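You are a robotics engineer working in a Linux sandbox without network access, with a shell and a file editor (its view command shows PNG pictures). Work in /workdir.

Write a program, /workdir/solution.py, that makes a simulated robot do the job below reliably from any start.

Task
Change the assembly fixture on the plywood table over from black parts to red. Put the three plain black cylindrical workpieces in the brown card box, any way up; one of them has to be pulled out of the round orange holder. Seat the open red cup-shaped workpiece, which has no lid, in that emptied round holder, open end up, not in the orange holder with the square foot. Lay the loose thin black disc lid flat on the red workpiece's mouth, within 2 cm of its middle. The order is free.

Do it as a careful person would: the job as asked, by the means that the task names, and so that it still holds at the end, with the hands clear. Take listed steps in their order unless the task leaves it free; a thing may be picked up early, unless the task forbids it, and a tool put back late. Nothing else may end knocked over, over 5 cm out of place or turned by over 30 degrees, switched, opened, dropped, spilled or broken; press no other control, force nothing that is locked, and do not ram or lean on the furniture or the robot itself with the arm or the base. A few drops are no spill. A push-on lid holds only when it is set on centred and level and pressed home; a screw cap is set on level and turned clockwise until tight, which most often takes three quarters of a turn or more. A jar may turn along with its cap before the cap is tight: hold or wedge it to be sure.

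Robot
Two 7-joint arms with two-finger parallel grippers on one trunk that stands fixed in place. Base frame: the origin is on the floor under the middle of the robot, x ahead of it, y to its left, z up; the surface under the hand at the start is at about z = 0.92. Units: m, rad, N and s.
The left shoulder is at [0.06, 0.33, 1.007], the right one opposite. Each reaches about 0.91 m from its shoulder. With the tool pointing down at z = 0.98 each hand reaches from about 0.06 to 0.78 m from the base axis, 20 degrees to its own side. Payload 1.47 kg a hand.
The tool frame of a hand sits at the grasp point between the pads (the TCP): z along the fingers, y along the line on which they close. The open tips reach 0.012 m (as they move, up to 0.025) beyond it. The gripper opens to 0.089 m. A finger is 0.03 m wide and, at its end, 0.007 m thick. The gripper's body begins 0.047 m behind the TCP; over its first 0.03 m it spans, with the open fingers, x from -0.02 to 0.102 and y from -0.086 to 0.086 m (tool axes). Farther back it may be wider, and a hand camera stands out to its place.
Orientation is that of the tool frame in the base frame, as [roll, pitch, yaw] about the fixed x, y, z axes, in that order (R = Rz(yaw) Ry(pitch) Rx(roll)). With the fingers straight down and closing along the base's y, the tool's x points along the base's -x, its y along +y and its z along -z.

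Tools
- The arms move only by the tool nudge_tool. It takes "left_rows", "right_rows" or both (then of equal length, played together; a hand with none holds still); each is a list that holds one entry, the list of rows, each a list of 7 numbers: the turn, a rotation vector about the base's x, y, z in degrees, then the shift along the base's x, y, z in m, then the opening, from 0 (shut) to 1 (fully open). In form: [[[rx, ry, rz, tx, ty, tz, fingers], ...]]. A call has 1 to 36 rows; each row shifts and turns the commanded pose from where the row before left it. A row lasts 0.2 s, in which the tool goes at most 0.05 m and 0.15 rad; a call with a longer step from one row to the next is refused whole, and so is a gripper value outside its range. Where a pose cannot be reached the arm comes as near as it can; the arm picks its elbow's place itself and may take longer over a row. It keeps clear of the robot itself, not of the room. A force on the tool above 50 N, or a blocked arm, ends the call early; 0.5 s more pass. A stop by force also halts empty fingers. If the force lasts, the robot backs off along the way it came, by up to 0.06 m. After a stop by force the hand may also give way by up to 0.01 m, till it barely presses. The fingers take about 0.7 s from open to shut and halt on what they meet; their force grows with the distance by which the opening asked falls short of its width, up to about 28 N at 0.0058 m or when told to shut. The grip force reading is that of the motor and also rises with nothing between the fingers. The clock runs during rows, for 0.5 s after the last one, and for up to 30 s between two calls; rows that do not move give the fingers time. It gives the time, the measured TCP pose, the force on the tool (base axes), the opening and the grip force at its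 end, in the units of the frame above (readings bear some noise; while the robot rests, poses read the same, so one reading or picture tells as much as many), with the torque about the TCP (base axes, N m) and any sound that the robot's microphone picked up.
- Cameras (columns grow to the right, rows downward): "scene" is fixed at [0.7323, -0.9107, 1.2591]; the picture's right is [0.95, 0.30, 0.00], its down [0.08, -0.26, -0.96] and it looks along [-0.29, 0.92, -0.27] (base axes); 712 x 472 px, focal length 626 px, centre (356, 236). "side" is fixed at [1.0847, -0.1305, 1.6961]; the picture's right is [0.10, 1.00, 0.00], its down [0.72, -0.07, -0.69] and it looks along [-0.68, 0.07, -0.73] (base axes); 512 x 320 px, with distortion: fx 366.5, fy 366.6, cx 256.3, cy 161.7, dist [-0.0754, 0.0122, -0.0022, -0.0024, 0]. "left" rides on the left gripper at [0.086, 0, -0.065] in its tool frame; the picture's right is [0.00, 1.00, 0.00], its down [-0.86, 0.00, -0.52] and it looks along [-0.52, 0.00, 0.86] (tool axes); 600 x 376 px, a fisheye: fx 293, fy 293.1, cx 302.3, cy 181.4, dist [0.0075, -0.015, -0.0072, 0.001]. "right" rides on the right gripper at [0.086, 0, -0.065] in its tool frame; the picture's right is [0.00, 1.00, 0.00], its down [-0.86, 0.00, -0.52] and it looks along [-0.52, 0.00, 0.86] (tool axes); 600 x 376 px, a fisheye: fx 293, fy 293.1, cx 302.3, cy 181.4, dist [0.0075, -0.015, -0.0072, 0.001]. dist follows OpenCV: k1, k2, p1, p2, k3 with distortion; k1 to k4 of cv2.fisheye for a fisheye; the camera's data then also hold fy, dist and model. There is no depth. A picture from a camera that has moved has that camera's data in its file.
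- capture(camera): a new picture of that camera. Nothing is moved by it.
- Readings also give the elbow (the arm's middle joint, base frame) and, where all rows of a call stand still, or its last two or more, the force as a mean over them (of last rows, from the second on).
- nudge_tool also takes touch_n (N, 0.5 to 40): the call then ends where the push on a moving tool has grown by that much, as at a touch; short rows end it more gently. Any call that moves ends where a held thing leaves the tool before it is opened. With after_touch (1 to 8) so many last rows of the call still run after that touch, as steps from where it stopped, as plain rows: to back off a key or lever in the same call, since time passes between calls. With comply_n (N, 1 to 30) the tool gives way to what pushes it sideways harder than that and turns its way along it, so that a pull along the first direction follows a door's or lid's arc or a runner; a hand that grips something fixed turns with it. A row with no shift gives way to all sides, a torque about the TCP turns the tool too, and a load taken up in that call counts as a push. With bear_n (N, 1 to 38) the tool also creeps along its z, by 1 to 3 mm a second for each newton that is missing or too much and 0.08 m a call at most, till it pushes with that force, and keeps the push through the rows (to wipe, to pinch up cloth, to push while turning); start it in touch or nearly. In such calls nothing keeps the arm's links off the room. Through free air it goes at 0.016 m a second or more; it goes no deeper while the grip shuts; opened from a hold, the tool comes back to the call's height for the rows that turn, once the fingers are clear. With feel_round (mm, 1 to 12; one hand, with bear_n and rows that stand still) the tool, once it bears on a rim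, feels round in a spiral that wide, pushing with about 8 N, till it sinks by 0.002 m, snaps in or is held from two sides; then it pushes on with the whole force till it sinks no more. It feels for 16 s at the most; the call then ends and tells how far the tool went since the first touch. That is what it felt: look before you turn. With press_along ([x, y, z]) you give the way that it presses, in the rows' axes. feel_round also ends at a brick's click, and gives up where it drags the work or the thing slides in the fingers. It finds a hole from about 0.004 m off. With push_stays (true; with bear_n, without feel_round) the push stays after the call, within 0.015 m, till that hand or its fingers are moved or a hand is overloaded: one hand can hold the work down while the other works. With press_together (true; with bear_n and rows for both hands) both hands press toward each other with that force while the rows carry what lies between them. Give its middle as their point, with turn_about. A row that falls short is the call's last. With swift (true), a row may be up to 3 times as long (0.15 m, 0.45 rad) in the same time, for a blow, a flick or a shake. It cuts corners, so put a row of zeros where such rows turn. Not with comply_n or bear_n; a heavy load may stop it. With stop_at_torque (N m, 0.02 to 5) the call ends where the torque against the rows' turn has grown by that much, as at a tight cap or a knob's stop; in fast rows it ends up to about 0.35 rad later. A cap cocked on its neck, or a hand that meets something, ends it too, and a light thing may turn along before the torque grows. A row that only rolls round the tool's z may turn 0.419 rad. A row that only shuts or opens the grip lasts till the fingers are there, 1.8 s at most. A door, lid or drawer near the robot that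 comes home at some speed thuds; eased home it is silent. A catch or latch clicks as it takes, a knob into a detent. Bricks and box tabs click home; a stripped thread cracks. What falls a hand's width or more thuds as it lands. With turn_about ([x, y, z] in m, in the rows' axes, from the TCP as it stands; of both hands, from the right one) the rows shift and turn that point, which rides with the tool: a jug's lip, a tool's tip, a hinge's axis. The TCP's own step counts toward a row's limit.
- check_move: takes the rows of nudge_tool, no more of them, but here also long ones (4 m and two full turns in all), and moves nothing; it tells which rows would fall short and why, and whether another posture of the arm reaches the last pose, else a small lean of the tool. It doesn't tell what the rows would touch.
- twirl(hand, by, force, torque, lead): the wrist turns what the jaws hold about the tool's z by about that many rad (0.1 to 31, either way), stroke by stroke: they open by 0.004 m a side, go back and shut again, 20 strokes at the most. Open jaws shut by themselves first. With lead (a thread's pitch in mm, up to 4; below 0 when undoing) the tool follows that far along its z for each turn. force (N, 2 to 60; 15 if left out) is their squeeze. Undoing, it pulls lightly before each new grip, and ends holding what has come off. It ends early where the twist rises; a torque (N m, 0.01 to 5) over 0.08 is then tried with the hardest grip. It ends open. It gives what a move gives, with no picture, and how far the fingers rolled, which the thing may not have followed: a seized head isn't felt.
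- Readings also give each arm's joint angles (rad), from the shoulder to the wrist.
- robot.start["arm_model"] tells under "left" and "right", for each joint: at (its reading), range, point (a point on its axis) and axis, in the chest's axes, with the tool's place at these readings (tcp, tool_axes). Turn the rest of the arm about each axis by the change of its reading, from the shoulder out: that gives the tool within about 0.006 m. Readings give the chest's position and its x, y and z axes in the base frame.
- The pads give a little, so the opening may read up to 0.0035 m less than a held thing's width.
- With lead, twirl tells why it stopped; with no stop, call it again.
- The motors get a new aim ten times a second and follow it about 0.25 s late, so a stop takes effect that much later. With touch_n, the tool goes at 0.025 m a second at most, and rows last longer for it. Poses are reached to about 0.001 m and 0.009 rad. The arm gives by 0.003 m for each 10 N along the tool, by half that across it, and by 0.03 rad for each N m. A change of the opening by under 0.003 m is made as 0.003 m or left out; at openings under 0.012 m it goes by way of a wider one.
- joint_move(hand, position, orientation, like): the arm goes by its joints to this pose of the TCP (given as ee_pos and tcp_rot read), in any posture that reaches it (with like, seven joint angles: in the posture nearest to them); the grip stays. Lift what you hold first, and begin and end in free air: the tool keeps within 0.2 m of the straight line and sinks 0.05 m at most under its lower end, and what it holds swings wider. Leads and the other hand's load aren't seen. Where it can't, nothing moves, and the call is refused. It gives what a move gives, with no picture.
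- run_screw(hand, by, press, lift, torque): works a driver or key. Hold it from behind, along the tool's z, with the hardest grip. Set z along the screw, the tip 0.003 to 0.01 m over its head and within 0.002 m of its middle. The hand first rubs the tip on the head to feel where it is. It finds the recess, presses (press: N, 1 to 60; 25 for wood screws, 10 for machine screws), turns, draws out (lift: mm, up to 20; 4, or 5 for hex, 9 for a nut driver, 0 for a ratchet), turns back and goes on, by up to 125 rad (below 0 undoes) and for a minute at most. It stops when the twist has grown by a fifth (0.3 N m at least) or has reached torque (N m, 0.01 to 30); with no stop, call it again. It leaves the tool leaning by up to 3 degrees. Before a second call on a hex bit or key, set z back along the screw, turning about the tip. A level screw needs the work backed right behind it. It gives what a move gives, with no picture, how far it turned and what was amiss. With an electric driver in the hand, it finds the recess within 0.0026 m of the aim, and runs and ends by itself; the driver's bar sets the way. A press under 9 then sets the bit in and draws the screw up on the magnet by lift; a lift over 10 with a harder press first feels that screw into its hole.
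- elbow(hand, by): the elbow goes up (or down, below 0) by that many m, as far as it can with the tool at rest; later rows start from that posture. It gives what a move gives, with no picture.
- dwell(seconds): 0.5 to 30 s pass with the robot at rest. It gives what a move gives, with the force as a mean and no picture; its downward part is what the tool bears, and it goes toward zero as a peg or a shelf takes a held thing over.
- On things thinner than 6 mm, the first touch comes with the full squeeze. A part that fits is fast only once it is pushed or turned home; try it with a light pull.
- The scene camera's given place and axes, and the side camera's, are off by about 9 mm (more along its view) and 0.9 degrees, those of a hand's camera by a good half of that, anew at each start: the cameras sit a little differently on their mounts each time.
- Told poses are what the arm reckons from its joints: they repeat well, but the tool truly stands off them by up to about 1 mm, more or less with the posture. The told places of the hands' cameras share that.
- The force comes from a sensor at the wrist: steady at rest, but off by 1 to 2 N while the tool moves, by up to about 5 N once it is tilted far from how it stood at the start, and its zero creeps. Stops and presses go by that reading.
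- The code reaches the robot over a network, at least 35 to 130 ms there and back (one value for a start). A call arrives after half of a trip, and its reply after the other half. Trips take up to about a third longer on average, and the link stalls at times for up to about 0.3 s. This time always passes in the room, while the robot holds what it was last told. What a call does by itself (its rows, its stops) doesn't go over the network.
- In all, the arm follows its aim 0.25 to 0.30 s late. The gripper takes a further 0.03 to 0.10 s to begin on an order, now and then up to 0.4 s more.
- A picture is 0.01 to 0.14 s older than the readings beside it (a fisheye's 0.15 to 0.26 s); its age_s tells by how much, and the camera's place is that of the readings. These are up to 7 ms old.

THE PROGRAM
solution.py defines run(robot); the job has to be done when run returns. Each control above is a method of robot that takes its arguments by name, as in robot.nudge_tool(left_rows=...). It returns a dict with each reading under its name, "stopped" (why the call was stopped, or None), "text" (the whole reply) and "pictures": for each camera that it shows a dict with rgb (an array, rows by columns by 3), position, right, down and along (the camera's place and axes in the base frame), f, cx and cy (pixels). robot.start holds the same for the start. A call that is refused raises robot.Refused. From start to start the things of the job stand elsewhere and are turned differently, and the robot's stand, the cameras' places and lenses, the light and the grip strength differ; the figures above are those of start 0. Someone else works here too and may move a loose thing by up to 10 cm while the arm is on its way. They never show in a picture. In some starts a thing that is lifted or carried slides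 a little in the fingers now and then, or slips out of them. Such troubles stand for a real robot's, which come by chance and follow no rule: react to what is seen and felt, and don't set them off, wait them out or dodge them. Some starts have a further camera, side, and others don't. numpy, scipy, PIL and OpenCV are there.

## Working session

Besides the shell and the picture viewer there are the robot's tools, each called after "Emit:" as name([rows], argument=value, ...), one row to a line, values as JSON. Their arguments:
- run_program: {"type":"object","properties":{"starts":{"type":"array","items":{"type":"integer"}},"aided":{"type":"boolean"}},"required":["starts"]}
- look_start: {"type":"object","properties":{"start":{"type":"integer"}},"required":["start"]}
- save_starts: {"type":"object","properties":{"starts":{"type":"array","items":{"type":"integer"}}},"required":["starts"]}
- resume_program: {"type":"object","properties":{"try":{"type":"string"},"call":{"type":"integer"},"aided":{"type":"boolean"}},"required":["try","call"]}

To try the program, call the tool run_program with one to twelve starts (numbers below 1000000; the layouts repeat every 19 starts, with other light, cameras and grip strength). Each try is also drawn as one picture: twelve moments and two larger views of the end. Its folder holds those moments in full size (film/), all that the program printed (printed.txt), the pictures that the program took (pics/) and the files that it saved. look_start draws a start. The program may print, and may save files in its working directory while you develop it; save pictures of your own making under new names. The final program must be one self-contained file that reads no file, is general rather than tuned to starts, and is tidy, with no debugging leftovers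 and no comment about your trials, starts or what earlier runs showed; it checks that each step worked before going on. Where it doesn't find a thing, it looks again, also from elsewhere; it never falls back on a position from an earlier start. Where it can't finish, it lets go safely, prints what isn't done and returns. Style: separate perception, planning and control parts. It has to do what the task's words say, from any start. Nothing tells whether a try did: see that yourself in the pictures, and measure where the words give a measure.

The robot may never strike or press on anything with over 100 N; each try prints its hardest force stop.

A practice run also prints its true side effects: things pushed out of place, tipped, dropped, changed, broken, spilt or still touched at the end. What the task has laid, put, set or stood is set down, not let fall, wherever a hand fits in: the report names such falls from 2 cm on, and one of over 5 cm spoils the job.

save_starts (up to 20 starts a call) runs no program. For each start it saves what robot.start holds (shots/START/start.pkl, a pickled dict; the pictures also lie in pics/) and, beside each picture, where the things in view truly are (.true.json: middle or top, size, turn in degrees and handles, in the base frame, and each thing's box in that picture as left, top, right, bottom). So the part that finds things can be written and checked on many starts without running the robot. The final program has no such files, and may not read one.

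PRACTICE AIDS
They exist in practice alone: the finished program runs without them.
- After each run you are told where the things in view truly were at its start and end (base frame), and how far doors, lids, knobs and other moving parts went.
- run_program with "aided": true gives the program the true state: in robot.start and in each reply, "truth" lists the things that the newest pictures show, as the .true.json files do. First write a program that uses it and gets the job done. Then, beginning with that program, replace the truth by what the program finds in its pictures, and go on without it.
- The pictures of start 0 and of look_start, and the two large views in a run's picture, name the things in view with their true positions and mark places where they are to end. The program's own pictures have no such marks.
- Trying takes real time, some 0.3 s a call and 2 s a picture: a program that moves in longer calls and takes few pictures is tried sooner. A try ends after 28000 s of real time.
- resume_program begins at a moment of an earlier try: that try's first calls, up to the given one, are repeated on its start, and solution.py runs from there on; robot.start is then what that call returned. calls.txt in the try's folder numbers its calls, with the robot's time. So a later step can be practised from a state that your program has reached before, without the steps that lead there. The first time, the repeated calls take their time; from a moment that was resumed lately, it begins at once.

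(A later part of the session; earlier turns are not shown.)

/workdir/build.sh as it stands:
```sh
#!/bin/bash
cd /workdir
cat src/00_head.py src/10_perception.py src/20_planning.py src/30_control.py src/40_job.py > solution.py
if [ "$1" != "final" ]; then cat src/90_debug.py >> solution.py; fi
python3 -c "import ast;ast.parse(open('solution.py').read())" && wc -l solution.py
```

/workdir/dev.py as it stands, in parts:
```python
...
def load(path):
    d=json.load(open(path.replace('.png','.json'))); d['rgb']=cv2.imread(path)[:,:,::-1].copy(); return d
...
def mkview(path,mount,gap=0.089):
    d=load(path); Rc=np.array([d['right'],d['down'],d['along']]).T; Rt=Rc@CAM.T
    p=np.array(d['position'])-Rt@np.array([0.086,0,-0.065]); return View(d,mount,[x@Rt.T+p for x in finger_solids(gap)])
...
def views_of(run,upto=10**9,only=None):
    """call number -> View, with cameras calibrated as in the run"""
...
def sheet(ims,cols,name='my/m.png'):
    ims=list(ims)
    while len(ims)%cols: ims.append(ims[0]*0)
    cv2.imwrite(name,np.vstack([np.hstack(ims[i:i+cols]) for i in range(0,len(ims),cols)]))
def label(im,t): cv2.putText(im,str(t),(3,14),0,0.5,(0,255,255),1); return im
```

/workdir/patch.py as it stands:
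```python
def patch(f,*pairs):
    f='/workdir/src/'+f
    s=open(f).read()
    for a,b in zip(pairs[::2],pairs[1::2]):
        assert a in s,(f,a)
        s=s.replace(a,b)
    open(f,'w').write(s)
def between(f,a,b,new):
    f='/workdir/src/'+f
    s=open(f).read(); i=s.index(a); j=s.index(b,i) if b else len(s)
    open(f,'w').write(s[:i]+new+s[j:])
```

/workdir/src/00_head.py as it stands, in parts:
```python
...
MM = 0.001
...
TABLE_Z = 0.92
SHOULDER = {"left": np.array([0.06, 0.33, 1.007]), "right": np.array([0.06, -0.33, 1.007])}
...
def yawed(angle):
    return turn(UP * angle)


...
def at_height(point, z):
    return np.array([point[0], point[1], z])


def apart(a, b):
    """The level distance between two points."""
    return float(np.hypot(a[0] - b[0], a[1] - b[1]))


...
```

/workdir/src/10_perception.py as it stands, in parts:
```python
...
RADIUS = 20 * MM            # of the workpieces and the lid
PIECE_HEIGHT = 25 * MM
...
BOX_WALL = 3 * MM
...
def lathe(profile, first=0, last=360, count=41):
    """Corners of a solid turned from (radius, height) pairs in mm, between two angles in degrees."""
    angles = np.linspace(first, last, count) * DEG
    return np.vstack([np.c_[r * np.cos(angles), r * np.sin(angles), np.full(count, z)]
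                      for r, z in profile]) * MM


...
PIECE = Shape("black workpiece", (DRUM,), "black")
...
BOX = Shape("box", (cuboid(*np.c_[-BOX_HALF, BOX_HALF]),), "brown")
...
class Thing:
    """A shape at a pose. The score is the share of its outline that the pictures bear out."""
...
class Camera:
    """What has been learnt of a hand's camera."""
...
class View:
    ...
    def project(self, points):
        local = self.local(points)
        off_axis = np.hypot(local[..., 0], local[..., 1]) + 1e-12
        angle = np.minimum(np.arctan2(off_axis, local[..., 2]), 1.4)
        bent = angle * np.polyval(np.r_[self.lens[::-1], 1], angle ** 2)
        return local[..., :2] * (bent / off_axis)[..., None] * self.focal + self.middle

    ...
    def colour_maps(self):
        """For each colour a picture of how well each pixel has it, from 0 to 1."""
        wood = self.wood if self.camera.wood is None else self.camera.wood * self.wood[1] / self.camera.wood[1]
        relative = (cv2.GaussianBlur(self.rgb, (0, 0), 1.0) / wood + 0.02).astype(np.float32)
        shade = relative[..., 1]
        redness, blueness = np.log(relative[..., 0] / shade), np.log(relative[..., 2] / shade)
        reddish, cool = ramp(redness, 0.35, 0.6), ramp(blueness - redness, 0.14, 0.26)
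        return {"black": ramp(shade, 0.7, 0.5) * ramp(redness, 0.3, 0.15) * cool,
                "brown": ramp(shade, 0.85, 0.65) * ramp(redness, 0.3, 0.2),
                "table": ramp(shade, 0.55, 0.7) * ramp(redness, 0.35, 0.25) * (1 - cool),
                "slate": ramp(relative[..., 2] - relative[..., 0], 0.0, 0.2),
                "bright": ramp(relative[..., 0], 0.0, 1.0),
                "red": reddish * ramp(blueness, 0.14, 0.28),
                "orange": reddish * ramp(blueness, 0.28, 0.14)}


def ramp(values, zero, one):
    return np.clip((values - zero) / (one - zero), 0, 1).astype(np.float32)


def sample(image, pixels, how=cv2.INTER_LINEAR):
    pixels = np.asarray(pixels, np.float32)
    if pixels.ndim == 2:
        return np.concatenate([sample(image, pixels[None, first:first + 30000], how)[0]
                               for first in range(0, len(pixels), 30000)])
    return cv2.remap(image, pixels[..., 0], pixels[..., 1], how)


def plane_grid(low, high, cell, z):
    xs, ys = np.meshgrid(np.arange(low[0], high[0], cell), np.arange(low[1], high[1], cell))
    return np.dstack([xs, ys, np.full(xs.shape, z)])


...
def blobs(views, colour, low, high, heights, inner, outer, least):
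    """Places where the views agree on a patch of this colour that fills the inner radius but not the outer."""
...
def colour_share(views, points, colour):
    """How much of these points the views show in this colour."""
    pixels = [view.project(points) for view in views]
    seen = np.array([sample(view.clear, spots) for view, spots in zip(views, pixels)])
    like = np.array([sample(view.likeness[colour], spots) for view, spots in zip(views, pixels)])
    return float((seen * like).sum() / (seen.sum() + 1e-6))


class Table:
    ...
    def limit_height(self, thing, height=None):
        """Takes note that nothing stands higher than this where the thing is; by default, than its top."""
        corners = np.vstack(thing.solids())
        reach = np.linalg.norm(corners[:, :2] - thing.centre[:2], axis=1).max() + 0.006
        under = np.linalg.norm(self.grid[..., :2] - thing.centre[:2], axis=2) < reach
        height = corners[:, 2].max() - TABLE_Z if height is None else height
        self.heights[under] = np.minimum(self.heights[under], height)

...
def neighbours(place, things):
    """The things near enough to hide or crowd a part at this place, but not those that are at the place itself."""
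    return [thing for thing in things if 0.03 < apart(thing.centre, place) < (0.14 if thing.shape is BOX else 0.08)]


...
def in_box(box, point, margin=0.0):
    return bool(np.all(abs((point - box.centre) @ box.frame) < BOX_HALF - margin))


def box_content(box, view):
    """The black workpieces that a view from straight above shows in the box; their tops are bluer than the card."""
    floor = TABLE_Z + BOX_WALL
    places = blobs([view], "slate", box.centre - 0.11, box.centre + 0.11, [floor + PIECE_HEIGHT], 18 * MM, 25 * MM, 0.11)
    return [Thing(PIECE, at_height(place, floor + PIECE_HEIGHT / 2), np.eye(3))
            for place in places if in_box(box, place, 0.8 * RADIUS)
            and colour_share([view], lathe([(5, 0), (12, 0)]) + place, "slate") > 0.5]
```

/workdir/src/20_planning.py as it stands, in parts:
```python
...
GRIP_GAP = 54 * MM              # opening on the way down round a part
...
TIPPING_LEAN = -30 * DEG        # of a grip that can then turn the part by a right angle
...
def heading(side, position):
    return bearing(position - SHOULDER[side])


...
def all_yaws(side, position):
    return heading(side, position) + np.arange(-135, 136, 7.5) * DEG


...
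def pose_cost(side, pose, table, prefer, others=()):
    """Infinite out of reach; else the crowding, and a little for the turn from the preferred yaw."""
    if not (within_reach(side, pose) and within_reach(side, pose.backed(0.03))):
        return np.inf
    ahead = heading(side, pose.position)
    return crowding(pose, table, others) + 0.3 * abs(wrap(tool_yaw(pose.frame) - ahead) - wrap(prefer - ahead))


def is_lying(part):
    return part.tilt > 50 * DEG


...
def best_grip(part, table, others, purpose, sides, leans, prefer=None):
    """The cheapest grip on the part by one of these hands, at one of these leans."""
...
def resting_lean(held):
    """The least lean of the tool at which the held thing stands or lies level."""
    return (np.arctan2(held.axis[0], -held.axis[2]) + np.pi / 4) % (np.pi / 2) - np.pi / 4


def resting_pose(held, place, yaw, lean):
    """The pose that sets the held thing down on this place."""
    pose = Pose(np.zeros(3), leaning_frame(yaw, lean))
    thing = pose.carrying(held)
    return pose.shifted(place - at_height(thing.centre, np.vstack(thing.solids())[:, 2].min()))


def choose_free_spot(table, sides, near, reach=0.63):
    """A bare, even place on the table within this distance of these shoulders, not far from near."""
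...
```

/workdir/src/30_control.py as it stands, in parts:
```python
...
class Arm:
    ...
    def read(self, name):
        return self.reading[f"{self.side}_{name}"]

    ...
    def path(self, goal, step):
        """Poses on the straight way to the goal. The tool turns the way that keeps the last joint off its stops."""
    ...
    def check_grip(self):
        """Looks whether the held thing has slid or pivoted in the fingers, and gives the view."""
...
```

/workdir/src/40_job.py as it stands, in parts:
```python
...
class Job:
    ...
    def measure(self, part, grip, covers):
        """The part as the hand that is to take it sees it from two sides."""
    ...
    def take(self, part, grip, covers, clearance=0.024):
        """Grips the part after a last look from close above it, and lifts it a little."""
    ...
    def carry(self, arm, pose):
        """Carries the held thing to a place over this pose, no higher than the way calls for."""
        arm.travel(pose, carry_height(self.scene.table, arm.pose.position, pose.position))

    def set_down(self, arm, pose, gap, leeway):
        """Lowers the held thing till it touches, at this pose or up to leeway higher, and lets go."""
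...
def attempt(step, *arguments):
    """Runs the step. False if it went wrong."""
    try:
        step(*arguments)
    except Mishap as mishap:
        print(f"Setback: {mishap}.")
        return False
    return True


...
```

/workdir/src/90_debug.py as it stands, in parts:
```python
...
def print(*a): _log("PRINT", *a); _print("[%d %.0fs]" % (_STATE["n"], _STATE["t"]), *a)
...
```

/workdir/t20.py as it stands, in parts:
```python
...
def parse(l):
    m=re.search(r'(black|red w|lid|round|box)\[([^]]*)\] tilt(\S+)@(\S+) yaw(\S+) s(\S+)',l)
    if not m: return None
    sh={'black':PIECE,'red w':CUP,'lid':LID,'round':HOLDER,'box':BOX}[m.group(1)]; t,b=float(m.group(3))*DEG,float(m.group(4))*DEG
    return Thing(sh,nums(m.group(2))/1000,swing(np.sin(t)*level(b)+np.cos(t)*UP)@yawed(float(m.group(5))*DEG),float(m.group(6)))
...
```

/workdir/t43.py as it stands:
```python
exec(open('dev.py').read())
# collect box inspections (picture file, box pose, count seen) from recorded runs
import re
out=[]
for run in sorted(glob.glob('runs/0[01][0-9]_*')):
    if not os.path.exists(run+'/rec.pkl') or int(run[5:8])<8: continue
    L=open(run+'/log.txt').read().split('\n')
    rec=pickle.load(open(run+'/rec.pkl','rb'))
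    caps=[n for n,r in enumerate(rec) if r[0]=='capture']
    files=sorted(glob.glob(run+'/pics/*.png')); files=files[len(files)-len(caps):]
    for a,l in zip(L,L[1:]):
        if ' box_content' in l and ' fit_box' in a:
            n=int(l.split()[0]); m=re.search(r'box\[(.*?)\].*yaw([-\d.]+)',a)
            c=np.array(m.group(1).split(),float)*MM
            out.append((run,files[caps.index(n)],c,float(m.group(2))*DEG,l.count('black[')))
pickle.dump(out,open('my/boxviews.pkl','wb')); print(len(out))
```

View /workdir/my/m.png

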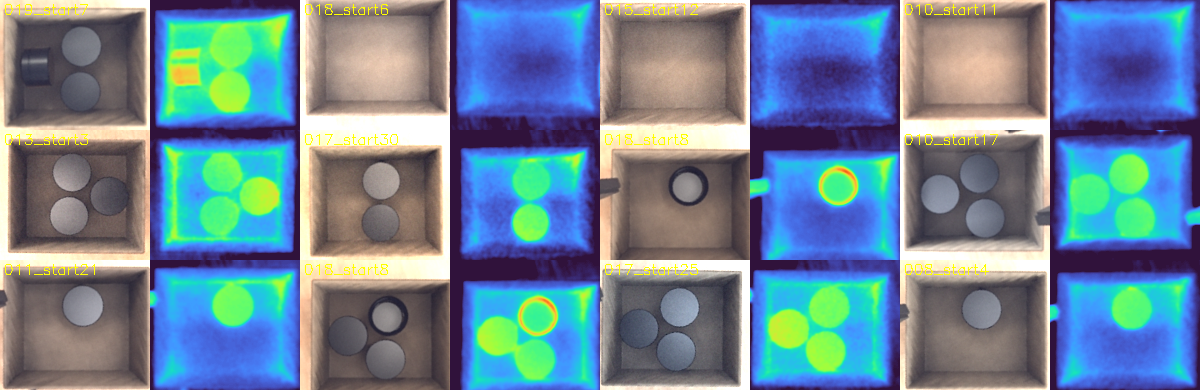

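```bash
cd /workdir && cat src/91_tip.py
```

```text
# ---- practice only: lay the cup over first
_do_round = Job.do_round
def _lay_over(self, times):
    self.survey(0)
    scene = self.scene
    part = scene.loose_part(CUP)
    scene.loose.remove(part)
    scene.table.limit_height(part, 0)
    for k in range(times):
        for _ in range(3):
            grips = []
            for hand in SHOULDER:
                yaws = [bearing(part.axis) + np.pi] if is_lying(part) else all_yaws(hand, part.centre)
                grips += [Grip(pose_cost(hand, grip_pose(part, y, TIPPING_LEAN), scene.table, heading(hand, part.centre)), hand, y, TIPPING_LEAN, "tip") for y in yaws]
            grip = min(grips, key=lambda g: g.cost)
            if grip.cost > 4:
                grip = choose_grip("left", part, scene.table, [], 0.0); grip.purpose = "shift"
            part = self.measure(part, grip, [])
            arm = self.take(part, grip, [])
            arm.check_grip()
            if grip.purpose == "tip":
                lean = resting_lean(arm.held) + np.pi / 2
                spot = choose_free_spot(scene.table, {arm.side}, arm.pose.position, 0.53)
                poses = [resting_pose(arm.held, spot, yaw, lean) for yaw in all_yaws(arm.side, spot)]
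                pose = min(poses, key=lambda rest: pose_cost(arm.side, rest, scene.table, heading(arm.side, spot) + _TWIST))
                self.carry(arm, pose)
                part = self.set_down(arm, pose, GRIP_GAP, 0.02)
                print("laid over:", _fmt(part))
                break
            spot = choose_free_spot(scene.table, {arm.side}, arm.pose.position, 0.53)
            pose = resting_pose(arm.held, spot, tool_yaw(arm.aim.frame), resting_lean(arm.held))
            self.carry(arm, pose)
            part = self.set_down(arm, pose, GRIP_GAP, 0.02)
def _round(self, number):
    if not _STATE.get("laid"):
        self.free_hands()
        _lay_over(self, _TIMES); _STATE["laid"] = True
    _do_round(self, number)
Job.do_round = _round
```

```bash
cd /workdir && cat > src/93_lay.py <<'EOF'


# ---- practice only: lay the loose black workpieces on their side first
_fetch = Job.fetch
def _laying(self, side, part, prefer):
    if part.shape is PIECE and not is_lying(part):
        scene = self.scene
        scene.loose.remove(part); scene.table.limit_height(part, 0)
        others = neighbours(part.centre, scene.loose + [scene.holder, scene.box])
        grip = best_grip(part, scene.table, others, "tip", SHOULDER, [TIPPING_LEAN])
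        part = self.measure(part, grip, others)
        arm = self.take(part, grip, others); arm.check_grip()
        lean = resting_lean(arm.held) + np.pi / 2
        spot = choose_free_spot(scene.table, {arm.side}, arm.pose.position, 0.53)
        poses = [resting_pose(arm.held, spot, yaw, lean) for yaw in all_yaws(arm.side, spot)]
        pose = min(poses, key=lambda rest: pose_cost(arm.side, rest, scene.table, heading(arm.side, spot)))
        self.carry(arm, pose)
        part = self.set_down(arm, pose, GRIP_GAP, 0.02)
        scene.loose.append(part)
    return _fetch(self, side, part, prefer)
Job.fetch = _laying
ROUNDS = 4
EOF
cat > t45.py <<'EOF'
exec(open('dev.py').read())
import sys
B=pickle.load(open('my/boxviews.pkl','rb'))
floor=TABLE_Z+BOX_WALL
for lo,hi in ((0.3,0.6),):
  res=[]
  for run,f,c,yaw,n in B:
    v=mkview(f,Camera()); box=Thing(BOX,c,yawed(yaw))
    rel=cv2.GaussianBlur(v.rgb,(0,0),1.0)/v.wood+0.02
    v.likeness['navy']=ramp(np.log(rel[...,2]/rel[...,0]),lo,hi)
    st=box_content(box,v)
    best=0,None
    for least in (0.6,0.5,0.4,0.3,0.25,0.2,0.15,0.1):
        P=[p for p in blobs([v],'navy',c-0.11,c+0.11,[floor+0.032],13*MM,26*MM,least) if in_box(box,p,0.012) and all(apart(p,o.centre)>0.028 for o in st)]
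        if P: best=least,(P[0]*1000).round(),round(colour_share([v],lathe([(4,0),(9,0)])+P[0],'navy'),2); break
    res.append((best[0],run[5:],f[-13:],len(st),n,best[1:]))
  res.sort(key=lambda r:-r[0])
  for r in res[:int(sys.argv[1])]: print(r)
EOF
python3 t45.py 22
```

```text
(0.6, '019_start7', '511_right.png', 2, 2, (array([ 558., -323.,  955.]), 0.77))
(0.6, '019_start7', '546_right.png', 2, 2, (array([ 558., -323.,  955.]), 0.77))
(0.6, '019_start7', '552_right.png', 2, 2, (array([ 557., -323.,  955.]), 0.81))
(0.6, '019_start7', '587_right.png', 2, 2, (array([ 557., -323.,  955.]), 0.79))
(0.6, '019_start7', '593_right.png', 2, 2, (array([ 557., -324.,  955.]), 0.77))
(0.6, '019_start7', '627_right.png', 2, 2, (array([ 557., -323.,  955.]), 0.75))
(0.6, '019_start7', '634_right.png', 2, 2, (array([ 558., -323.,  955.]), 0.76))
(0.5, '011_start35', '288_right.png', 2, 3, (array([ 533., -279.,  955.]), 0.61))
(0.4, '011_start35', '124_right.png', 2, 3, (array([ 533., -279.,  955.]), 0.64))
(0.4, '011_start35', '183_right.png', 2, 3, (array([ 533., -279.,  955.]), 0.62))
(0.3, '011_start20', '070_right.png', 1, 1, (array([ 601., -332.,  955.]), 0.41))
(0.25, '011_start20', '099_right.png', 2, 2, (array([ 601., -332.,  955.]), 0.38))
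(0.25, '011_start20', '224_right.png', 3, 3, (array([ 599., -332.,  955.]), 0.41))
(0.25, '011_start35', '068_right.png', 1, 1, (array([ 598., -320.,  955.]), 0.42))
(0.25, '011_start35', '097_right.png', 2, 2, (array([ 600., -320.,  955.]), 0.41))
(0.25, '015_start7', '287_right.png', 3, 3, (array([ 654., -329.,  955.]), 0.39))
(0.2, '010_start13', '193_right.png', 3, 3, (array([ 592., -325.,  955.]), 0.32))
(0.2, '010_start13', '288_right.png', 3, 3, (array([ 592., -327.,  955.]), 0.36))
(0.2, '011_start35', '040_right.png', 0, 0, (array([ 600., -322.,  955.]), 0.29))
(0.2, '016_start0', '312_right.png', 3, 3, (array([ 651., -383.,  955.]), 0.31))
(0.2, '016_start0', '319_right.png', 3, 3, (array([ 651., -384.,  955.]), 0.32))
(0.2, '016_start0', '529_right.png', 3, 3, (array([ 651., -383.,  955.]), 0.3))
```

```bash
cd /workdir && cat > t44.py <<'EOF'
exec(open('dev.py').read())
import sys
B=pickle.load(open('my/boxviews.pkl','rb'))
pick=[[b for b in B if a.split(':')[0] in b[0] and a.split(':')[1] in b[1][-13:]][0] for a in sys.argv[1:]]
ims=[]
for run,f,c,yaw,n in pick:
    v=mkview(f,Camera())
    grid=plane_grid((-0.075,-0.065),(0.075,0.065),0.001,0)@yawed(yaw).T+at_height(c,0.948)
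    px=v.project(grid)
    rel=cv2.GaussianBlur(v.rgb,(0,0),1.5)/v.wood+0.02
    hue=np.log(rel[...,2]/rel[...,0]).astype(np.float32)
    ims.append(label(np.clip(sample(v.rgb,px)[...,::-1]*2,0,255).astype(np.uint8),run[5:]))
    ims.append(cv2.applyColorMap(np.clip(sample(hue,px)*300,0,255).astype(np.uint8),cv2.COLORMAP_TURBO))
    ims.append(cv2.applyColorMap(np.clip(sample(v.likeness['slate'],px)*255,0,255).astype(np.uint8),cv2.COLORMAP_TURBO))
sheet(ims,6)
EOF
python3 t44.py 011_start35:288 011_start20:070 011_start35:068 015_start7:287 010_start13:193 016_start0:312
```

```text
(no output)
```

View /workdir/my/m.png

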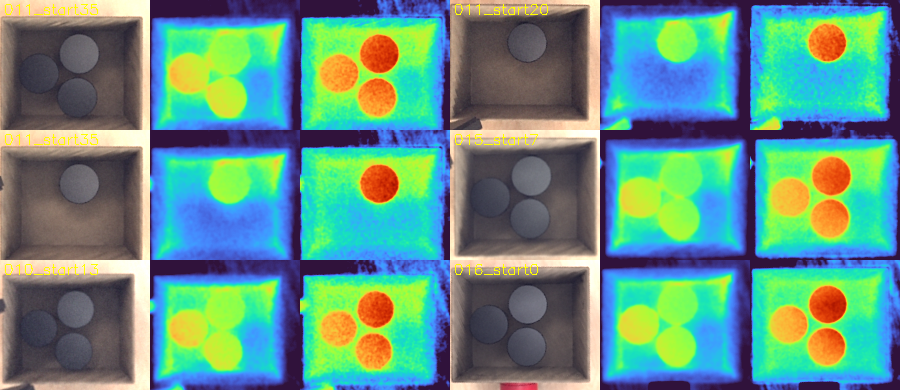

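```bash
cd /workdir && cat > p.py <<'EOF'
exec(open('patch.py').read())
f='10_perception.py'
patch(f,'''                "bright": ramp(''','''                "navy": ramp(blueness - redness, 0.3, 0.6),
                "bright": ramp(''')
s=open('src/'+f).read()
s=s[:s.index('def box_content(')]+'''def box_content(box, view):
    """The black workpieces that a view from straight above shows in the box.

    They are bluer than the card: a standing one shows its bright end, a lying one its dark flank.
    """
    floor, places = TABLE_Z + BOX_WALL, []
    for colour, height, inner, least in (("slate", PIECE_HEIGHT, 18 * MM, 0.11), ("navy", 1.6 * RADIUS, 13 * MM, 0.4)):
        middle = lathe([(0.28 * inner / MM, 0), (0.67 * inner / MM, 0)])
        for place in blobs([view], colour, box.centre - 0.11, box.centre + 0.11, [floor + height], inner, 25 * MM, least):
            if (in_box(box, place, 0.89 * inner) and colour_share([view], middle + place, colour) > 0.5
                    and all(apart(place, other) > 1.4 * RADIUS for other in places)):
                places.append(place)
    return [Thing(PIECE, at_height(place, floor + PIECE_HEIGHT / 2), np.eye(3)) for place in places]
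'''
s=s.replace('''        middle = lathe([(0.28 * inner / MM, 0), (0.67 * inner / MM, 0)])
        for place in blobs([view], colour, box.centre - 0.11, box.centre + 0.11, [floor + height], inner, 25 * MM, least):
            if (in_box(box, place, 0.89 * inner) and colour_share([view], middle + place, colour) > 0.5
''','''        for place in blobs([view], colour, low, high, [floor + height], inner, 25 * MM, least):
            middle = place + lathe([(0.3 * inner / MM, 0), (0.7 * inner / MM, 0)])
            if (in_box(box, place, inner - 2 * MM) and colour_share([view], middle, colour) > 0.5
''').replace('''    floor, places = TABLE_Z + BOX_WALL, []
''','''    floor, low, high = TABLE_Z + BOX_WALL, box.centre - 0.11, box.centre + 0.11
    places = []
''')
open('src/'+f,'w').write(s)
EOF
python3 p.py; tail -18 src/10_perception.py; ./build.sh; cat src/93_lay.py >> solution.py
```

```text
def in_box(box, point, margin=0.0):
    return bool(np.all(abs((point - box.centre) @ box.frame) < BOX_HALF - margin))


def box_content(box, view):
    """The black workpieces that a view from straight above shows in the box.

    They are bluer than the card: a standing one shows its bright end, a lying one its dark flank.
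    """
    floor, low, high = TABLE_Z + BOX_WALL, box.centre - 0.11, box.centre + 0.11
    places = []
    for colour, height, inner, least in (("slate", PIECE_HEIGHT, 18 * MM, 0.11), ("navy", 1.6 * RADIUS, 13 * MM, 0.4)):
        for place in blobs([view], colour, low, high, [floor + height], inner, 25 * MM, least):
            middle = place + lathe([(0.3 * inner / MM, 0), (0.7 * inner / MM, 0)])
            if (in_box(box, place, inner - 2 * MM) and colour_share([view], middle, colour) > 0.5
                    and all(apart(place, other) > 1.4 * RADIUS for other in places)):
                places.append(place)
    return [Thing(PIECE, at_height(place, floor + PIECE_HEIGHT / 2), np.eye(3)) for place in places]
1584 solution.py
```

Emit:
run_program(starts=[10,11,13,35])

```text
start 10: the program ran to its end; ended at 713 s after 457 calls; force stops 0; side effects: none; picture: runs/020_start10/film.png
truly, at the start (base frame, m): workpiece middle [0.423, 0.196, 0.933], turned 0.0 degrees; card box top [0.595, -0.312, 0.922], turned 21.0 degrees; workpiece middle [0.449, 0.16, 0.933], turned 50.0 degrees; workpiece middle [0.695, -0.168, 0.944], turned 0.0 degrees; workpiece middle [0.681, 0.301, 0.932], turned 32.0 degrees; round holder top [0.695, -0.168, 0.932], turned 0.0 degrees; workpiece lid middle [0.582, -0.146, 0.953], turned 140.0 degrees; steep ramp block middle [0.472, -0.069, 0.944], turned -52.0 degrees; shallow ramp block middle [0.581, -0.15, 0.942], turned 140.0 degrees; card box middle [0.595, -0.312, 0.95], turned 21.0 degrees; fixture board middle [0.619, -0.076, 0.923], turned 0.0 degrees
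truly, at the end (base frame, m): workpiece middle [0.564, -0.324, 0.943], turned -76.0 degrees; card box top [0.596, -0.312, 0.922], turned 21.0 degrees; workpiece middle [0.592, -0.287, 0.943], turned -157.0 degrees; workpiece middle [0.61, -0.329, 0.936], turned 24.0 degrees; workpiece middle [0.696, -0.168, 0.944], turned 15.0 degrees; round holder top [0.695, -0.168, 0.932], turned 1.0 degrees; workpiece lid middle [0.695, -0.168, 0.959], turned -86.0 degrees; card box middle [0.596, -0.312, 0.95], turned 21.0 degrees; shallow ramp block middle [0.581, -0.15, 0.942], turned 140.0 degrees; teach pendant raise button middle [0.815, 0.363, 0.967], slid to -0.0 (shut 0.0, open 0.003); teach pendant power button middle [0.811, 0.323, 0.967], slid to -0.0 (shut 0.0, open 0.003); teach pendant stop button middle [0.805, 0.271, 0.981], slid to 0.0 (shut 0.0, open 0.008); round holder middle [0.695, -0.168, 0.949], turned 5.0 degrees; teach pendant lower button middle [0.799, 0.219, 0.967], slid to -0.0 (shut 0.0, open 0.003); steep ramp block middle [0.472, -0.069, 0.944], turned -52.0 degrees
truly, parts that move: teach pendant raise button slides from 0 (shut) to 3 (open) mm: -0 at the start, -0 to -0 on the way, -0 at the end; teach pendant power button slides from 0 (shut) to 3 (open) mm: -0 at the start, -0 to -0 on the way, -0 at the end; teach pendant stop button slides from 0 (shut) to 8 (open) mm: 0 at the start, 0 to 0 on the way, 0 at the end; teach pendant lower button slides from 0 (shut) to 3 (open) mm: -0 at the start, -0 to -0 on the way, -0 at the end
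[65 111s] Setback: the black workpiece is not where it was.
[136 226s] Setback: the black workpiece slipped out of the fingers.
[350 560s] Setback: the red workpiece slipped out of the fingers.
[457 713s] Done.

start 11: the program ran to its end; ended at 462 s after 284 calls; force stops 0; side effects: none; picture: runs/020_start11/film.png
truly, at the start (base frame, m): workpiece middle [0.423, 0.146, 0.933], turned 0.0 degrees; card box top [0.595, -0.362, 0.922], turned 21.0 degrees; workpiece middle [0.449, 0.11, 0.933], turned 50.0 degrees; workpiece middle [0.695, -0.218, 0.944], turned 0.0 degrees; workpiece middle [0.601, 0.316, 0.932], turned -125.0 degrees; round holder top [0.695, -0.218, 0.932], turned 0.0 degrees; workpiece lid middle [0.582, -0.196, 0.953], turned 140.0 degrees; steep ramp block middle [0.472, -0.119, 0.944], turned -52.0 degrees; shallow ramp block middle [0.581, -0.2, 0.942], turned 140.0 degrees; card box middle [0.595, -0.362, 0.95], turned 21.0 degrees; fixture board middle [0.619, -0.126, 0.923], turned 0.0 degrees
truly, at the end (base frame, m): workpiece middle [0.564, -0.375, 0.943], turned -71.0 degrees; card box top [0.595, -0.362, 0.922], turned 21.0 degrees; workpiece middle [0.592, -0.339, 0.943], turned 20.0 degrees; workpiece middle [0.609, -0.378, 0.936], turned 24.0 degrees; workpiece middle [0.695, -0.215, 0.944], turned -119.0 degrees; round holder top [0.695, -0.215, 0.932], turned 1.0 degrees; workpiece lid middle [0.695, -0.215, 0.959], turned -90.0 degrees; card box middle [0.595, -0.362, 0.95], turned 21.0 degrees; shallow ramp block middle [0.581, -0.2, 0.942], turned 140.0 degrees; round holder middle [0.695, -0.215, 0.949], turned 5.0 degrees; steep ramp block middle [0.472, -0.119, 0.944], turned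 -52.0 degrees; teach pendant raise button middle [0.815, 0.313, 0.967], slid to -0.0 (shut 0.0, open 0.003); teach pendant power button middle [0.811, 0.273, 0.967], slid to -0.0 (shut 0.0, open 0.003); fixture board middle [0.619, -0.126, 0.923], turned 0.0 degrees; teach pendant stop button middle [0.805, 0.221, 0.981], slid to 0.0 (shut 0.0, open 0.008)
truly, parts that move: teach pendant raise button slides from 0 (shut) to 3 (open) mm: -0 at the start, -0 to -0 on the way, -0 at the end; teach pendant power button slides from 0 (shut) to 3 (open) mm: -0 at the start, -0 to -0 on the way, -0 at the end; teach pendant stop button slides from 0 (shut) to 8 (open) mm: 0 at the start, 0 to 0 on the way, 0 at the end; teach pendant lower button slides from 0 (shut) to 3 (open) mm: -0 at the start, -0 to -0 on the way, -0 at the end
[284 462s] Done.

start 13: the program ran to its end; ended at 477 s after 306 calls; force stops 0; side effects: none; picture: runs/020_start13/film.png
truly, at the start (base frame, m): workpiece middle [0.373, 0.196, 0.933], turned 0.0 degrees; card box top [0.545, -0.312, 0.922], turned 21.0 degrees; workpiece middle [0.399, 0.16, 0.933], turned 50.0 degrees; workpiece middle [0.645, -0.168, 0.944], turned 0.0 degrees; workpiece middle [0.65, 0.196, 0.932], turned 34.0 degrees; round holder top [0.645, -0.168, 0.932], turned 0.0 degrees; workpiece lid middle [0.532, -0.146, 0.953], turned 140.0 degrees; steep ramp block middle [0.422, -0.069, 0.944], turned -52.0 degrees; shallow ramp block middle [0.531, -0.15, 0.942], turned 140.0 degrees; card box middle [0.545, -0.312, 0.95], turned 21.0 degrees; fixture board middle [0.569, -0.076, 0.923], turned 0.0 degrees; round holder middle [0.645, -0.168, 0.949], turned 4.0 degrees; lid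 magazine middle [0.717, -0.05, 0.978], turned 3.0 degrees; teach pendant lower button middle [0.749, 0.219, 0.967], slid to -0.0 (shut 0.0, open 0.003)
truly, at the end (base frame, m): workpiece middle [0.544, -0.288, 0.943], turned 12.0 degrees; card box top [0.545, -0.312, 0.922], turned 21.0 degrees; workpiece middle [0.513, -0.324, 0.943], turned -68.0 degrees; workpiece middle [0.56, -0.328, 0.936], turned 25.0 degrees; workpiece middle [0.647, -0.165, 0.944], turned 42.0 degrees; round holder top [0.647, -0.165, 0.932], turned -1.0 degrees; workpiece lid middle [0.647, -0.165, 0.959], turned -84.0 degrees; card box middle [0.545, -0.312, 0.95], turned 21.0 degrees; teach pendant raise button middle [0.765, 0.363, 0.967], slid to -0.0 (shut 0.0, open 0.003); teach pendant power button middle [0.761, 0.323, 0.967], slid to -0.0 (shut 0.0, open 0.003); shallow ramp block middle [0.531, -0.15, 0.942], turned 140.0 degrees; teach pendant stop button middle [0.755, 0.271, 0.981], slid to 0.0 (shut 0.0, open 0.008); round holder middle [0.647, -0.165, 0.949], turned 3.0 degrees; teach pendant lower button middle [0.749, 0.219, 0.967], slid to -0.0 (shut 0.0, open 0.003)
truly, parts that move: teach pendant lower button slides from 0 (shut) to 3 (open) mm: -0 at the start, -0 to -0 on the way, -0 at the end; teach pendant raise button slides from 0 (shut) to 3 (open) mm: -0 at the start, -0 to -0 on the way, -0 at the end; teach pendant power button slides from 0 (shut) to 3 (open) mm: -0 at the start, -0 to -0 on the way, -0 at the end; teach pendant stop button slides from 0 (shut) to 8 (open) mm: 0 at the start, 0 to 0 on the way, 0 at the end
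[65 108s] Setback: the black workpiece is not where it was.
[306 477s] Done.

start 35: the program ran to its end; ended at 615 s after 387 calls; force stops 0; side effects: none; picture: runs/020_start35/film.png
truly, at the start (base frame, m): workpiece middle [0.373, 0.196, 0.933], turned 0.0 degrees; card box top [0.545, -0.312, 0.922], turned 21.0 degrees; workpiece middle [0.399, 0.16, 0.933], turned 50.0 degrees; workpiece middle [0.645, -0.168, 0.944], turned 0.0 degrees; workpiece middle [0.668, 0.166, 0.932], turned 54.0 degrees; round holder top [0.645, -0.168, 0.932], turned 0.0 degrees; workpiece lid middle [0.532, -0.146, 0.953], turned 140.0 degrees; steep ramp block middle [0.422, -0.069, 0.944], turned -52.0 degrees; shallow ramp block middle [0.531, -0.15, 0.942], turned 140.0 degrees; card box middle [0.545, -0.312, 0.95], turned 21.0 degrees; fixture board middle [0.569, -0.076, 0.923], turned 0.0 degrees; round holder middle [0.645, -0.168, 0.949], turned 4.0 degrees
truly, at the end (base frame, m): workpiece middle [0.542, -0.29, 0.943], turned -147.0 degrees; card box top [0.545, -0.312, 0.922], turned 21.0 degrees; workpiece middle [0.513, -0.324, 0.943], turned 123.0 degrees; workpiece middle [0.559, -0.329, 0.936], turned 24.0 degrees; workpiece middle [0.644, -0.166, 0.944], turned 81.0 degrees; round holder top [0.644, -0.166, 0.932], turned 0.0 degrees; workpiece lid middle [0.644, -0.166, 0.959], turned -91.0 degrees; card box middle [0.545, -0.312, 0.95], turned 21.0 degrees; teach pendant raise button middle [0.765, 0.363, 0.967], slid to -0.0 (shut 0.0, open 0.003); teach pendant power button middle [0.761, 0.323, 0.967], slid to -0.0 (shut 0.0, open 0.003); shallow ramp block middle [0.53, -0.15, 0.942], turned 140.0 degrees;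 teach pendant stop button middle [0.755, 0.271, 0.981], slid to 0.0 (shut 0.0, open 0.008); round holder middle [0.644, -0.166, 0.949], turned 4.0 degrees; teach pendant lower button middle [0.749, 0.219, 0.967], slid to -0.0 (shut 0.0, open 0.003)
truly, parts that move: teach pendant raise button slides from 0 (shut) to 3 (open) mm: -0 at the start, -0 to -0 on the way, -0 at the end; teach pendant power button slides from 0 (shut) to 3 (open) mm: -0 at the start, -0 to -0 on the way, -0 at the end; teach pendant stop button slides from 0 (shut) to 8 (open) mm: 0 at the start, 0 to 0 on the way, 0 at the end; teach pendant lower button slides from 0 (shut) to 3 (open) mm: -0 at the start, -0 to -0 on the way, -0 at the end
[75 127s] Setback: the black workpiece slipped out of the fingers.
[278 454s] Setback: the red workpiece is not where it was.
[387 615s] Done.
```

```bash
cd /workdir && python3 t43.py && cat > t46.py <<'EOF'
exec(open('dev.py').read())
B=pickle.load(open('my/boxviews.pkl','rb'))
floor=TABLE_Z+BOX_WALL
cams={}
res=[]
for run,f,c,yaw,n in B:
    if run not in cams:
        if not os.path.exists(run+'/cams.pkl'):
            if '019_' in run: cams[run]=None
            else: views_of(run,upto=32,only=set())
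        if run not in cams: cams[run]=pickle.load(open(run+'/cams.pkl','rb'))
    cam=Camera()
    if cams[run]: cam.offset,cam.wood=cams[run]['right']
    v=mkview(f,cam); box=Thing(BOX,c,yawed(yaw))
    got=box_content(box,v)
    if len(got)!=n: print('DIFF',run,f[-13:],n,len(got))
    st=[p for p in blobs([v],'slate',c-0.11,c+0.11,[floor+0.025],18*MM,25*MM,0.11) if in_box(box,p,0.016) and colour_share([v],lathe([(5.4,0),(12.6,0)])+p,'slate')>0.5]
    seen=[]
    for least in (0.7,0.6,0.5,0.45,0.4,0.35,0.3):
        for p in blobs([v],'navy',c-0.11,c+0.11,[floor+0.032],13*MM,25*MM,least):
            if in_box(box,p,0.011) and all(apart(p,o)>0.028 for o in st+seen):
                seen.append(p); res.append((run[5:],least,round(colour_share([v],lathe([(3.9,0),(9.1,0)])+p,'navy'),1)))
from collections import Counter
for r in sorted(set(x[0] for x in res)): print(r,dict(Counter(x[1:] for x in res if x[0]==r)))
EOF
timeout 570 python3 t46.py
```

```text
394
DIFF runs/019_start7 511_right.png 2 3
DIFF runs/019_start7 546_right.png 2 3
DIFF runs/019_start7 552_right.png 2 3
DIFF runs/019_start7 587_right.png 2 3
DIFF runs/019_start7 593_right.png 2 3
DIFF runs/019_start7 627_right.png 2 3
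DIFF runs/019_start7 634_right.png 2 3
011_start20 {(0.35, 0.5): 2}
011_start35 {(0.3, 0.5): 4}
019_start7 {(0.6, 0.8): 5, (0.6, 0.7): 1, (0.5, 0.8): 1}
```

```bash
cd /workdir && sed -i "s#runs/0\[01\]\[0-9\]_\*#runs/0[0-9][0-9]_*#" t43.py && python3 t43.py && sed -i "s/for run,f,c,yaw,n in B:/for run,f,c,yaw,n in [b for b in B if int(b[0][5:8])>=20]:/" t46.py && timeout 570 python3 t46.py
```

```text
420
020_start13 {(0.5, 0.8): 1}
020_start35 {(0.3, 0.4): 1}
```

```bash
cd /workdir && cat > p.py <<'EOF'
exec(open('patch.py').read())
patch('10_perception.py','''    places = []
    for colour, height, inner, least in (("slate", PIECE_HEIGHT, 18 * MM, 0.11), ("navy", 1.6 * RADIUS, 13 * MM, 0.4)):
''','''    looks = ("slate", PIECE_HEIGHT, 18 * MM, 0.11), ("navy", 1.6 * RADIUS, 13 * MM, 0.45)
    places = []
    for colour, height, inner, least in looks:
''')
EOF
python3 p.py; ./build.sh final; awk 'length>120{print FILENAME": "FNR": "length}' solution.py; python3 -m pyflakes solution.py 2>&1 | head; python3 - <<'EOF'
import ast,re
s=open('/workdir/solution.py').read(); t=ast.parse(s)
names=set()
for n in ast.walk(t):
    if isinstance(n,(ast.FunctionDef,ast.ClassDef)): names.add(n.name)
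    if isinstance(n,ast.Name) and isinstance(n.ctx,ast.Store): names.add(n.id)
    if isinstance(n,ast.Attribute) and isinstance(n.ctx,ast.Store): names.add(n.attr)
    if isinstance(n,ast.alias): names.add(n.asname or n.name)
    if isinstance(n,ast.arg): names.add(n.arg)
print([n for n in names if len(re.findall(r'\b'+n+r'\b',s))<2])
print(re.findall(r'(?i).*\b(?:debug|trial|start \d|runs?/|todo|open\(|pickle)\b.*',s))
EOF
sed -n 245,258p src/10_perception.py
```

```text
1528 solution.py
python3.13: No module named pyflakes
[]
[]
        return np.concatenate(gaps + [0.3 * offset / spread])

    for span, scale in ((36, 6.0), (10, 1.0), (3, 0.3)):
        pairs = grain_matches(views, grid, cell, span)
        if sum(len(a[1]) for a, _ in pairs) < 25:
            return
        camera.offset = least_squares(misses, camera.offset, loss="cauchy", f_scale=scale, x_scale=spread).x
        for view in views:
            view.update()
    camera.calibrated = np.median(abs(misses(camera.offset))) < 0.7


def outline(view, thing, covers=()):
    """Points on the thing's outline in this view, with their pixels and outward normals."""
```

```bash
cd /workdir && cat > p.py <<'EOF'
exec(open('patch.py').read())
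patch('40_job.py','''    """Runs the step. False if it went wrong."""
    try:
        step(*arguments)
    except Mishap as mishap:
''','''    """Runs the step. False if it went wrong, or if a picture was one that nothing can be fitted in."""
    try:
        step(*arguments)
    except (Mishap, np.linalg.LinAlgError, cv2.error) as mishap:
''')
EOF
python3 p.py; ./build.sh final; tail -28 solution.py; cp solution.py my/final_a.py
```

```text
1528 solution.py
    def withdraw(self):
        self.free_hands()
        for arm in self.arms.values():
            arm.park()


def attempt(step, *arguments):
    """Runs the step. False if it went wrong, or if a picture was one that nothing can be fitted in."""
    try:
        step(*arguments)
    except (Mishap, np.linalg.LinAlgError, cv2.error) as mishap:
        print(f"Setback: {mishap}.")
        return False
    return True


def run(robot):
    job = Job(robot)
    for side, arm in job.arms.items():
        attempt(arm.unfold, park_pose(side))
    done = any(attempt(job.do_round, number) and not job.scene.undone() for number in range(ROUNDS))
    clear = any(attempt(job.withdraw) for _ in range(3))
    undone = job.scene.undone() if job.scene else ["the holder and the box were not found"]
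    if not (done or undone):
        undone.append("the last look did not confirm the result")
    if not clear:
        undone.append("the hands are not clear")
    print("Not done: " + "; ".join(undone) + "." if undone else "Done.")
```

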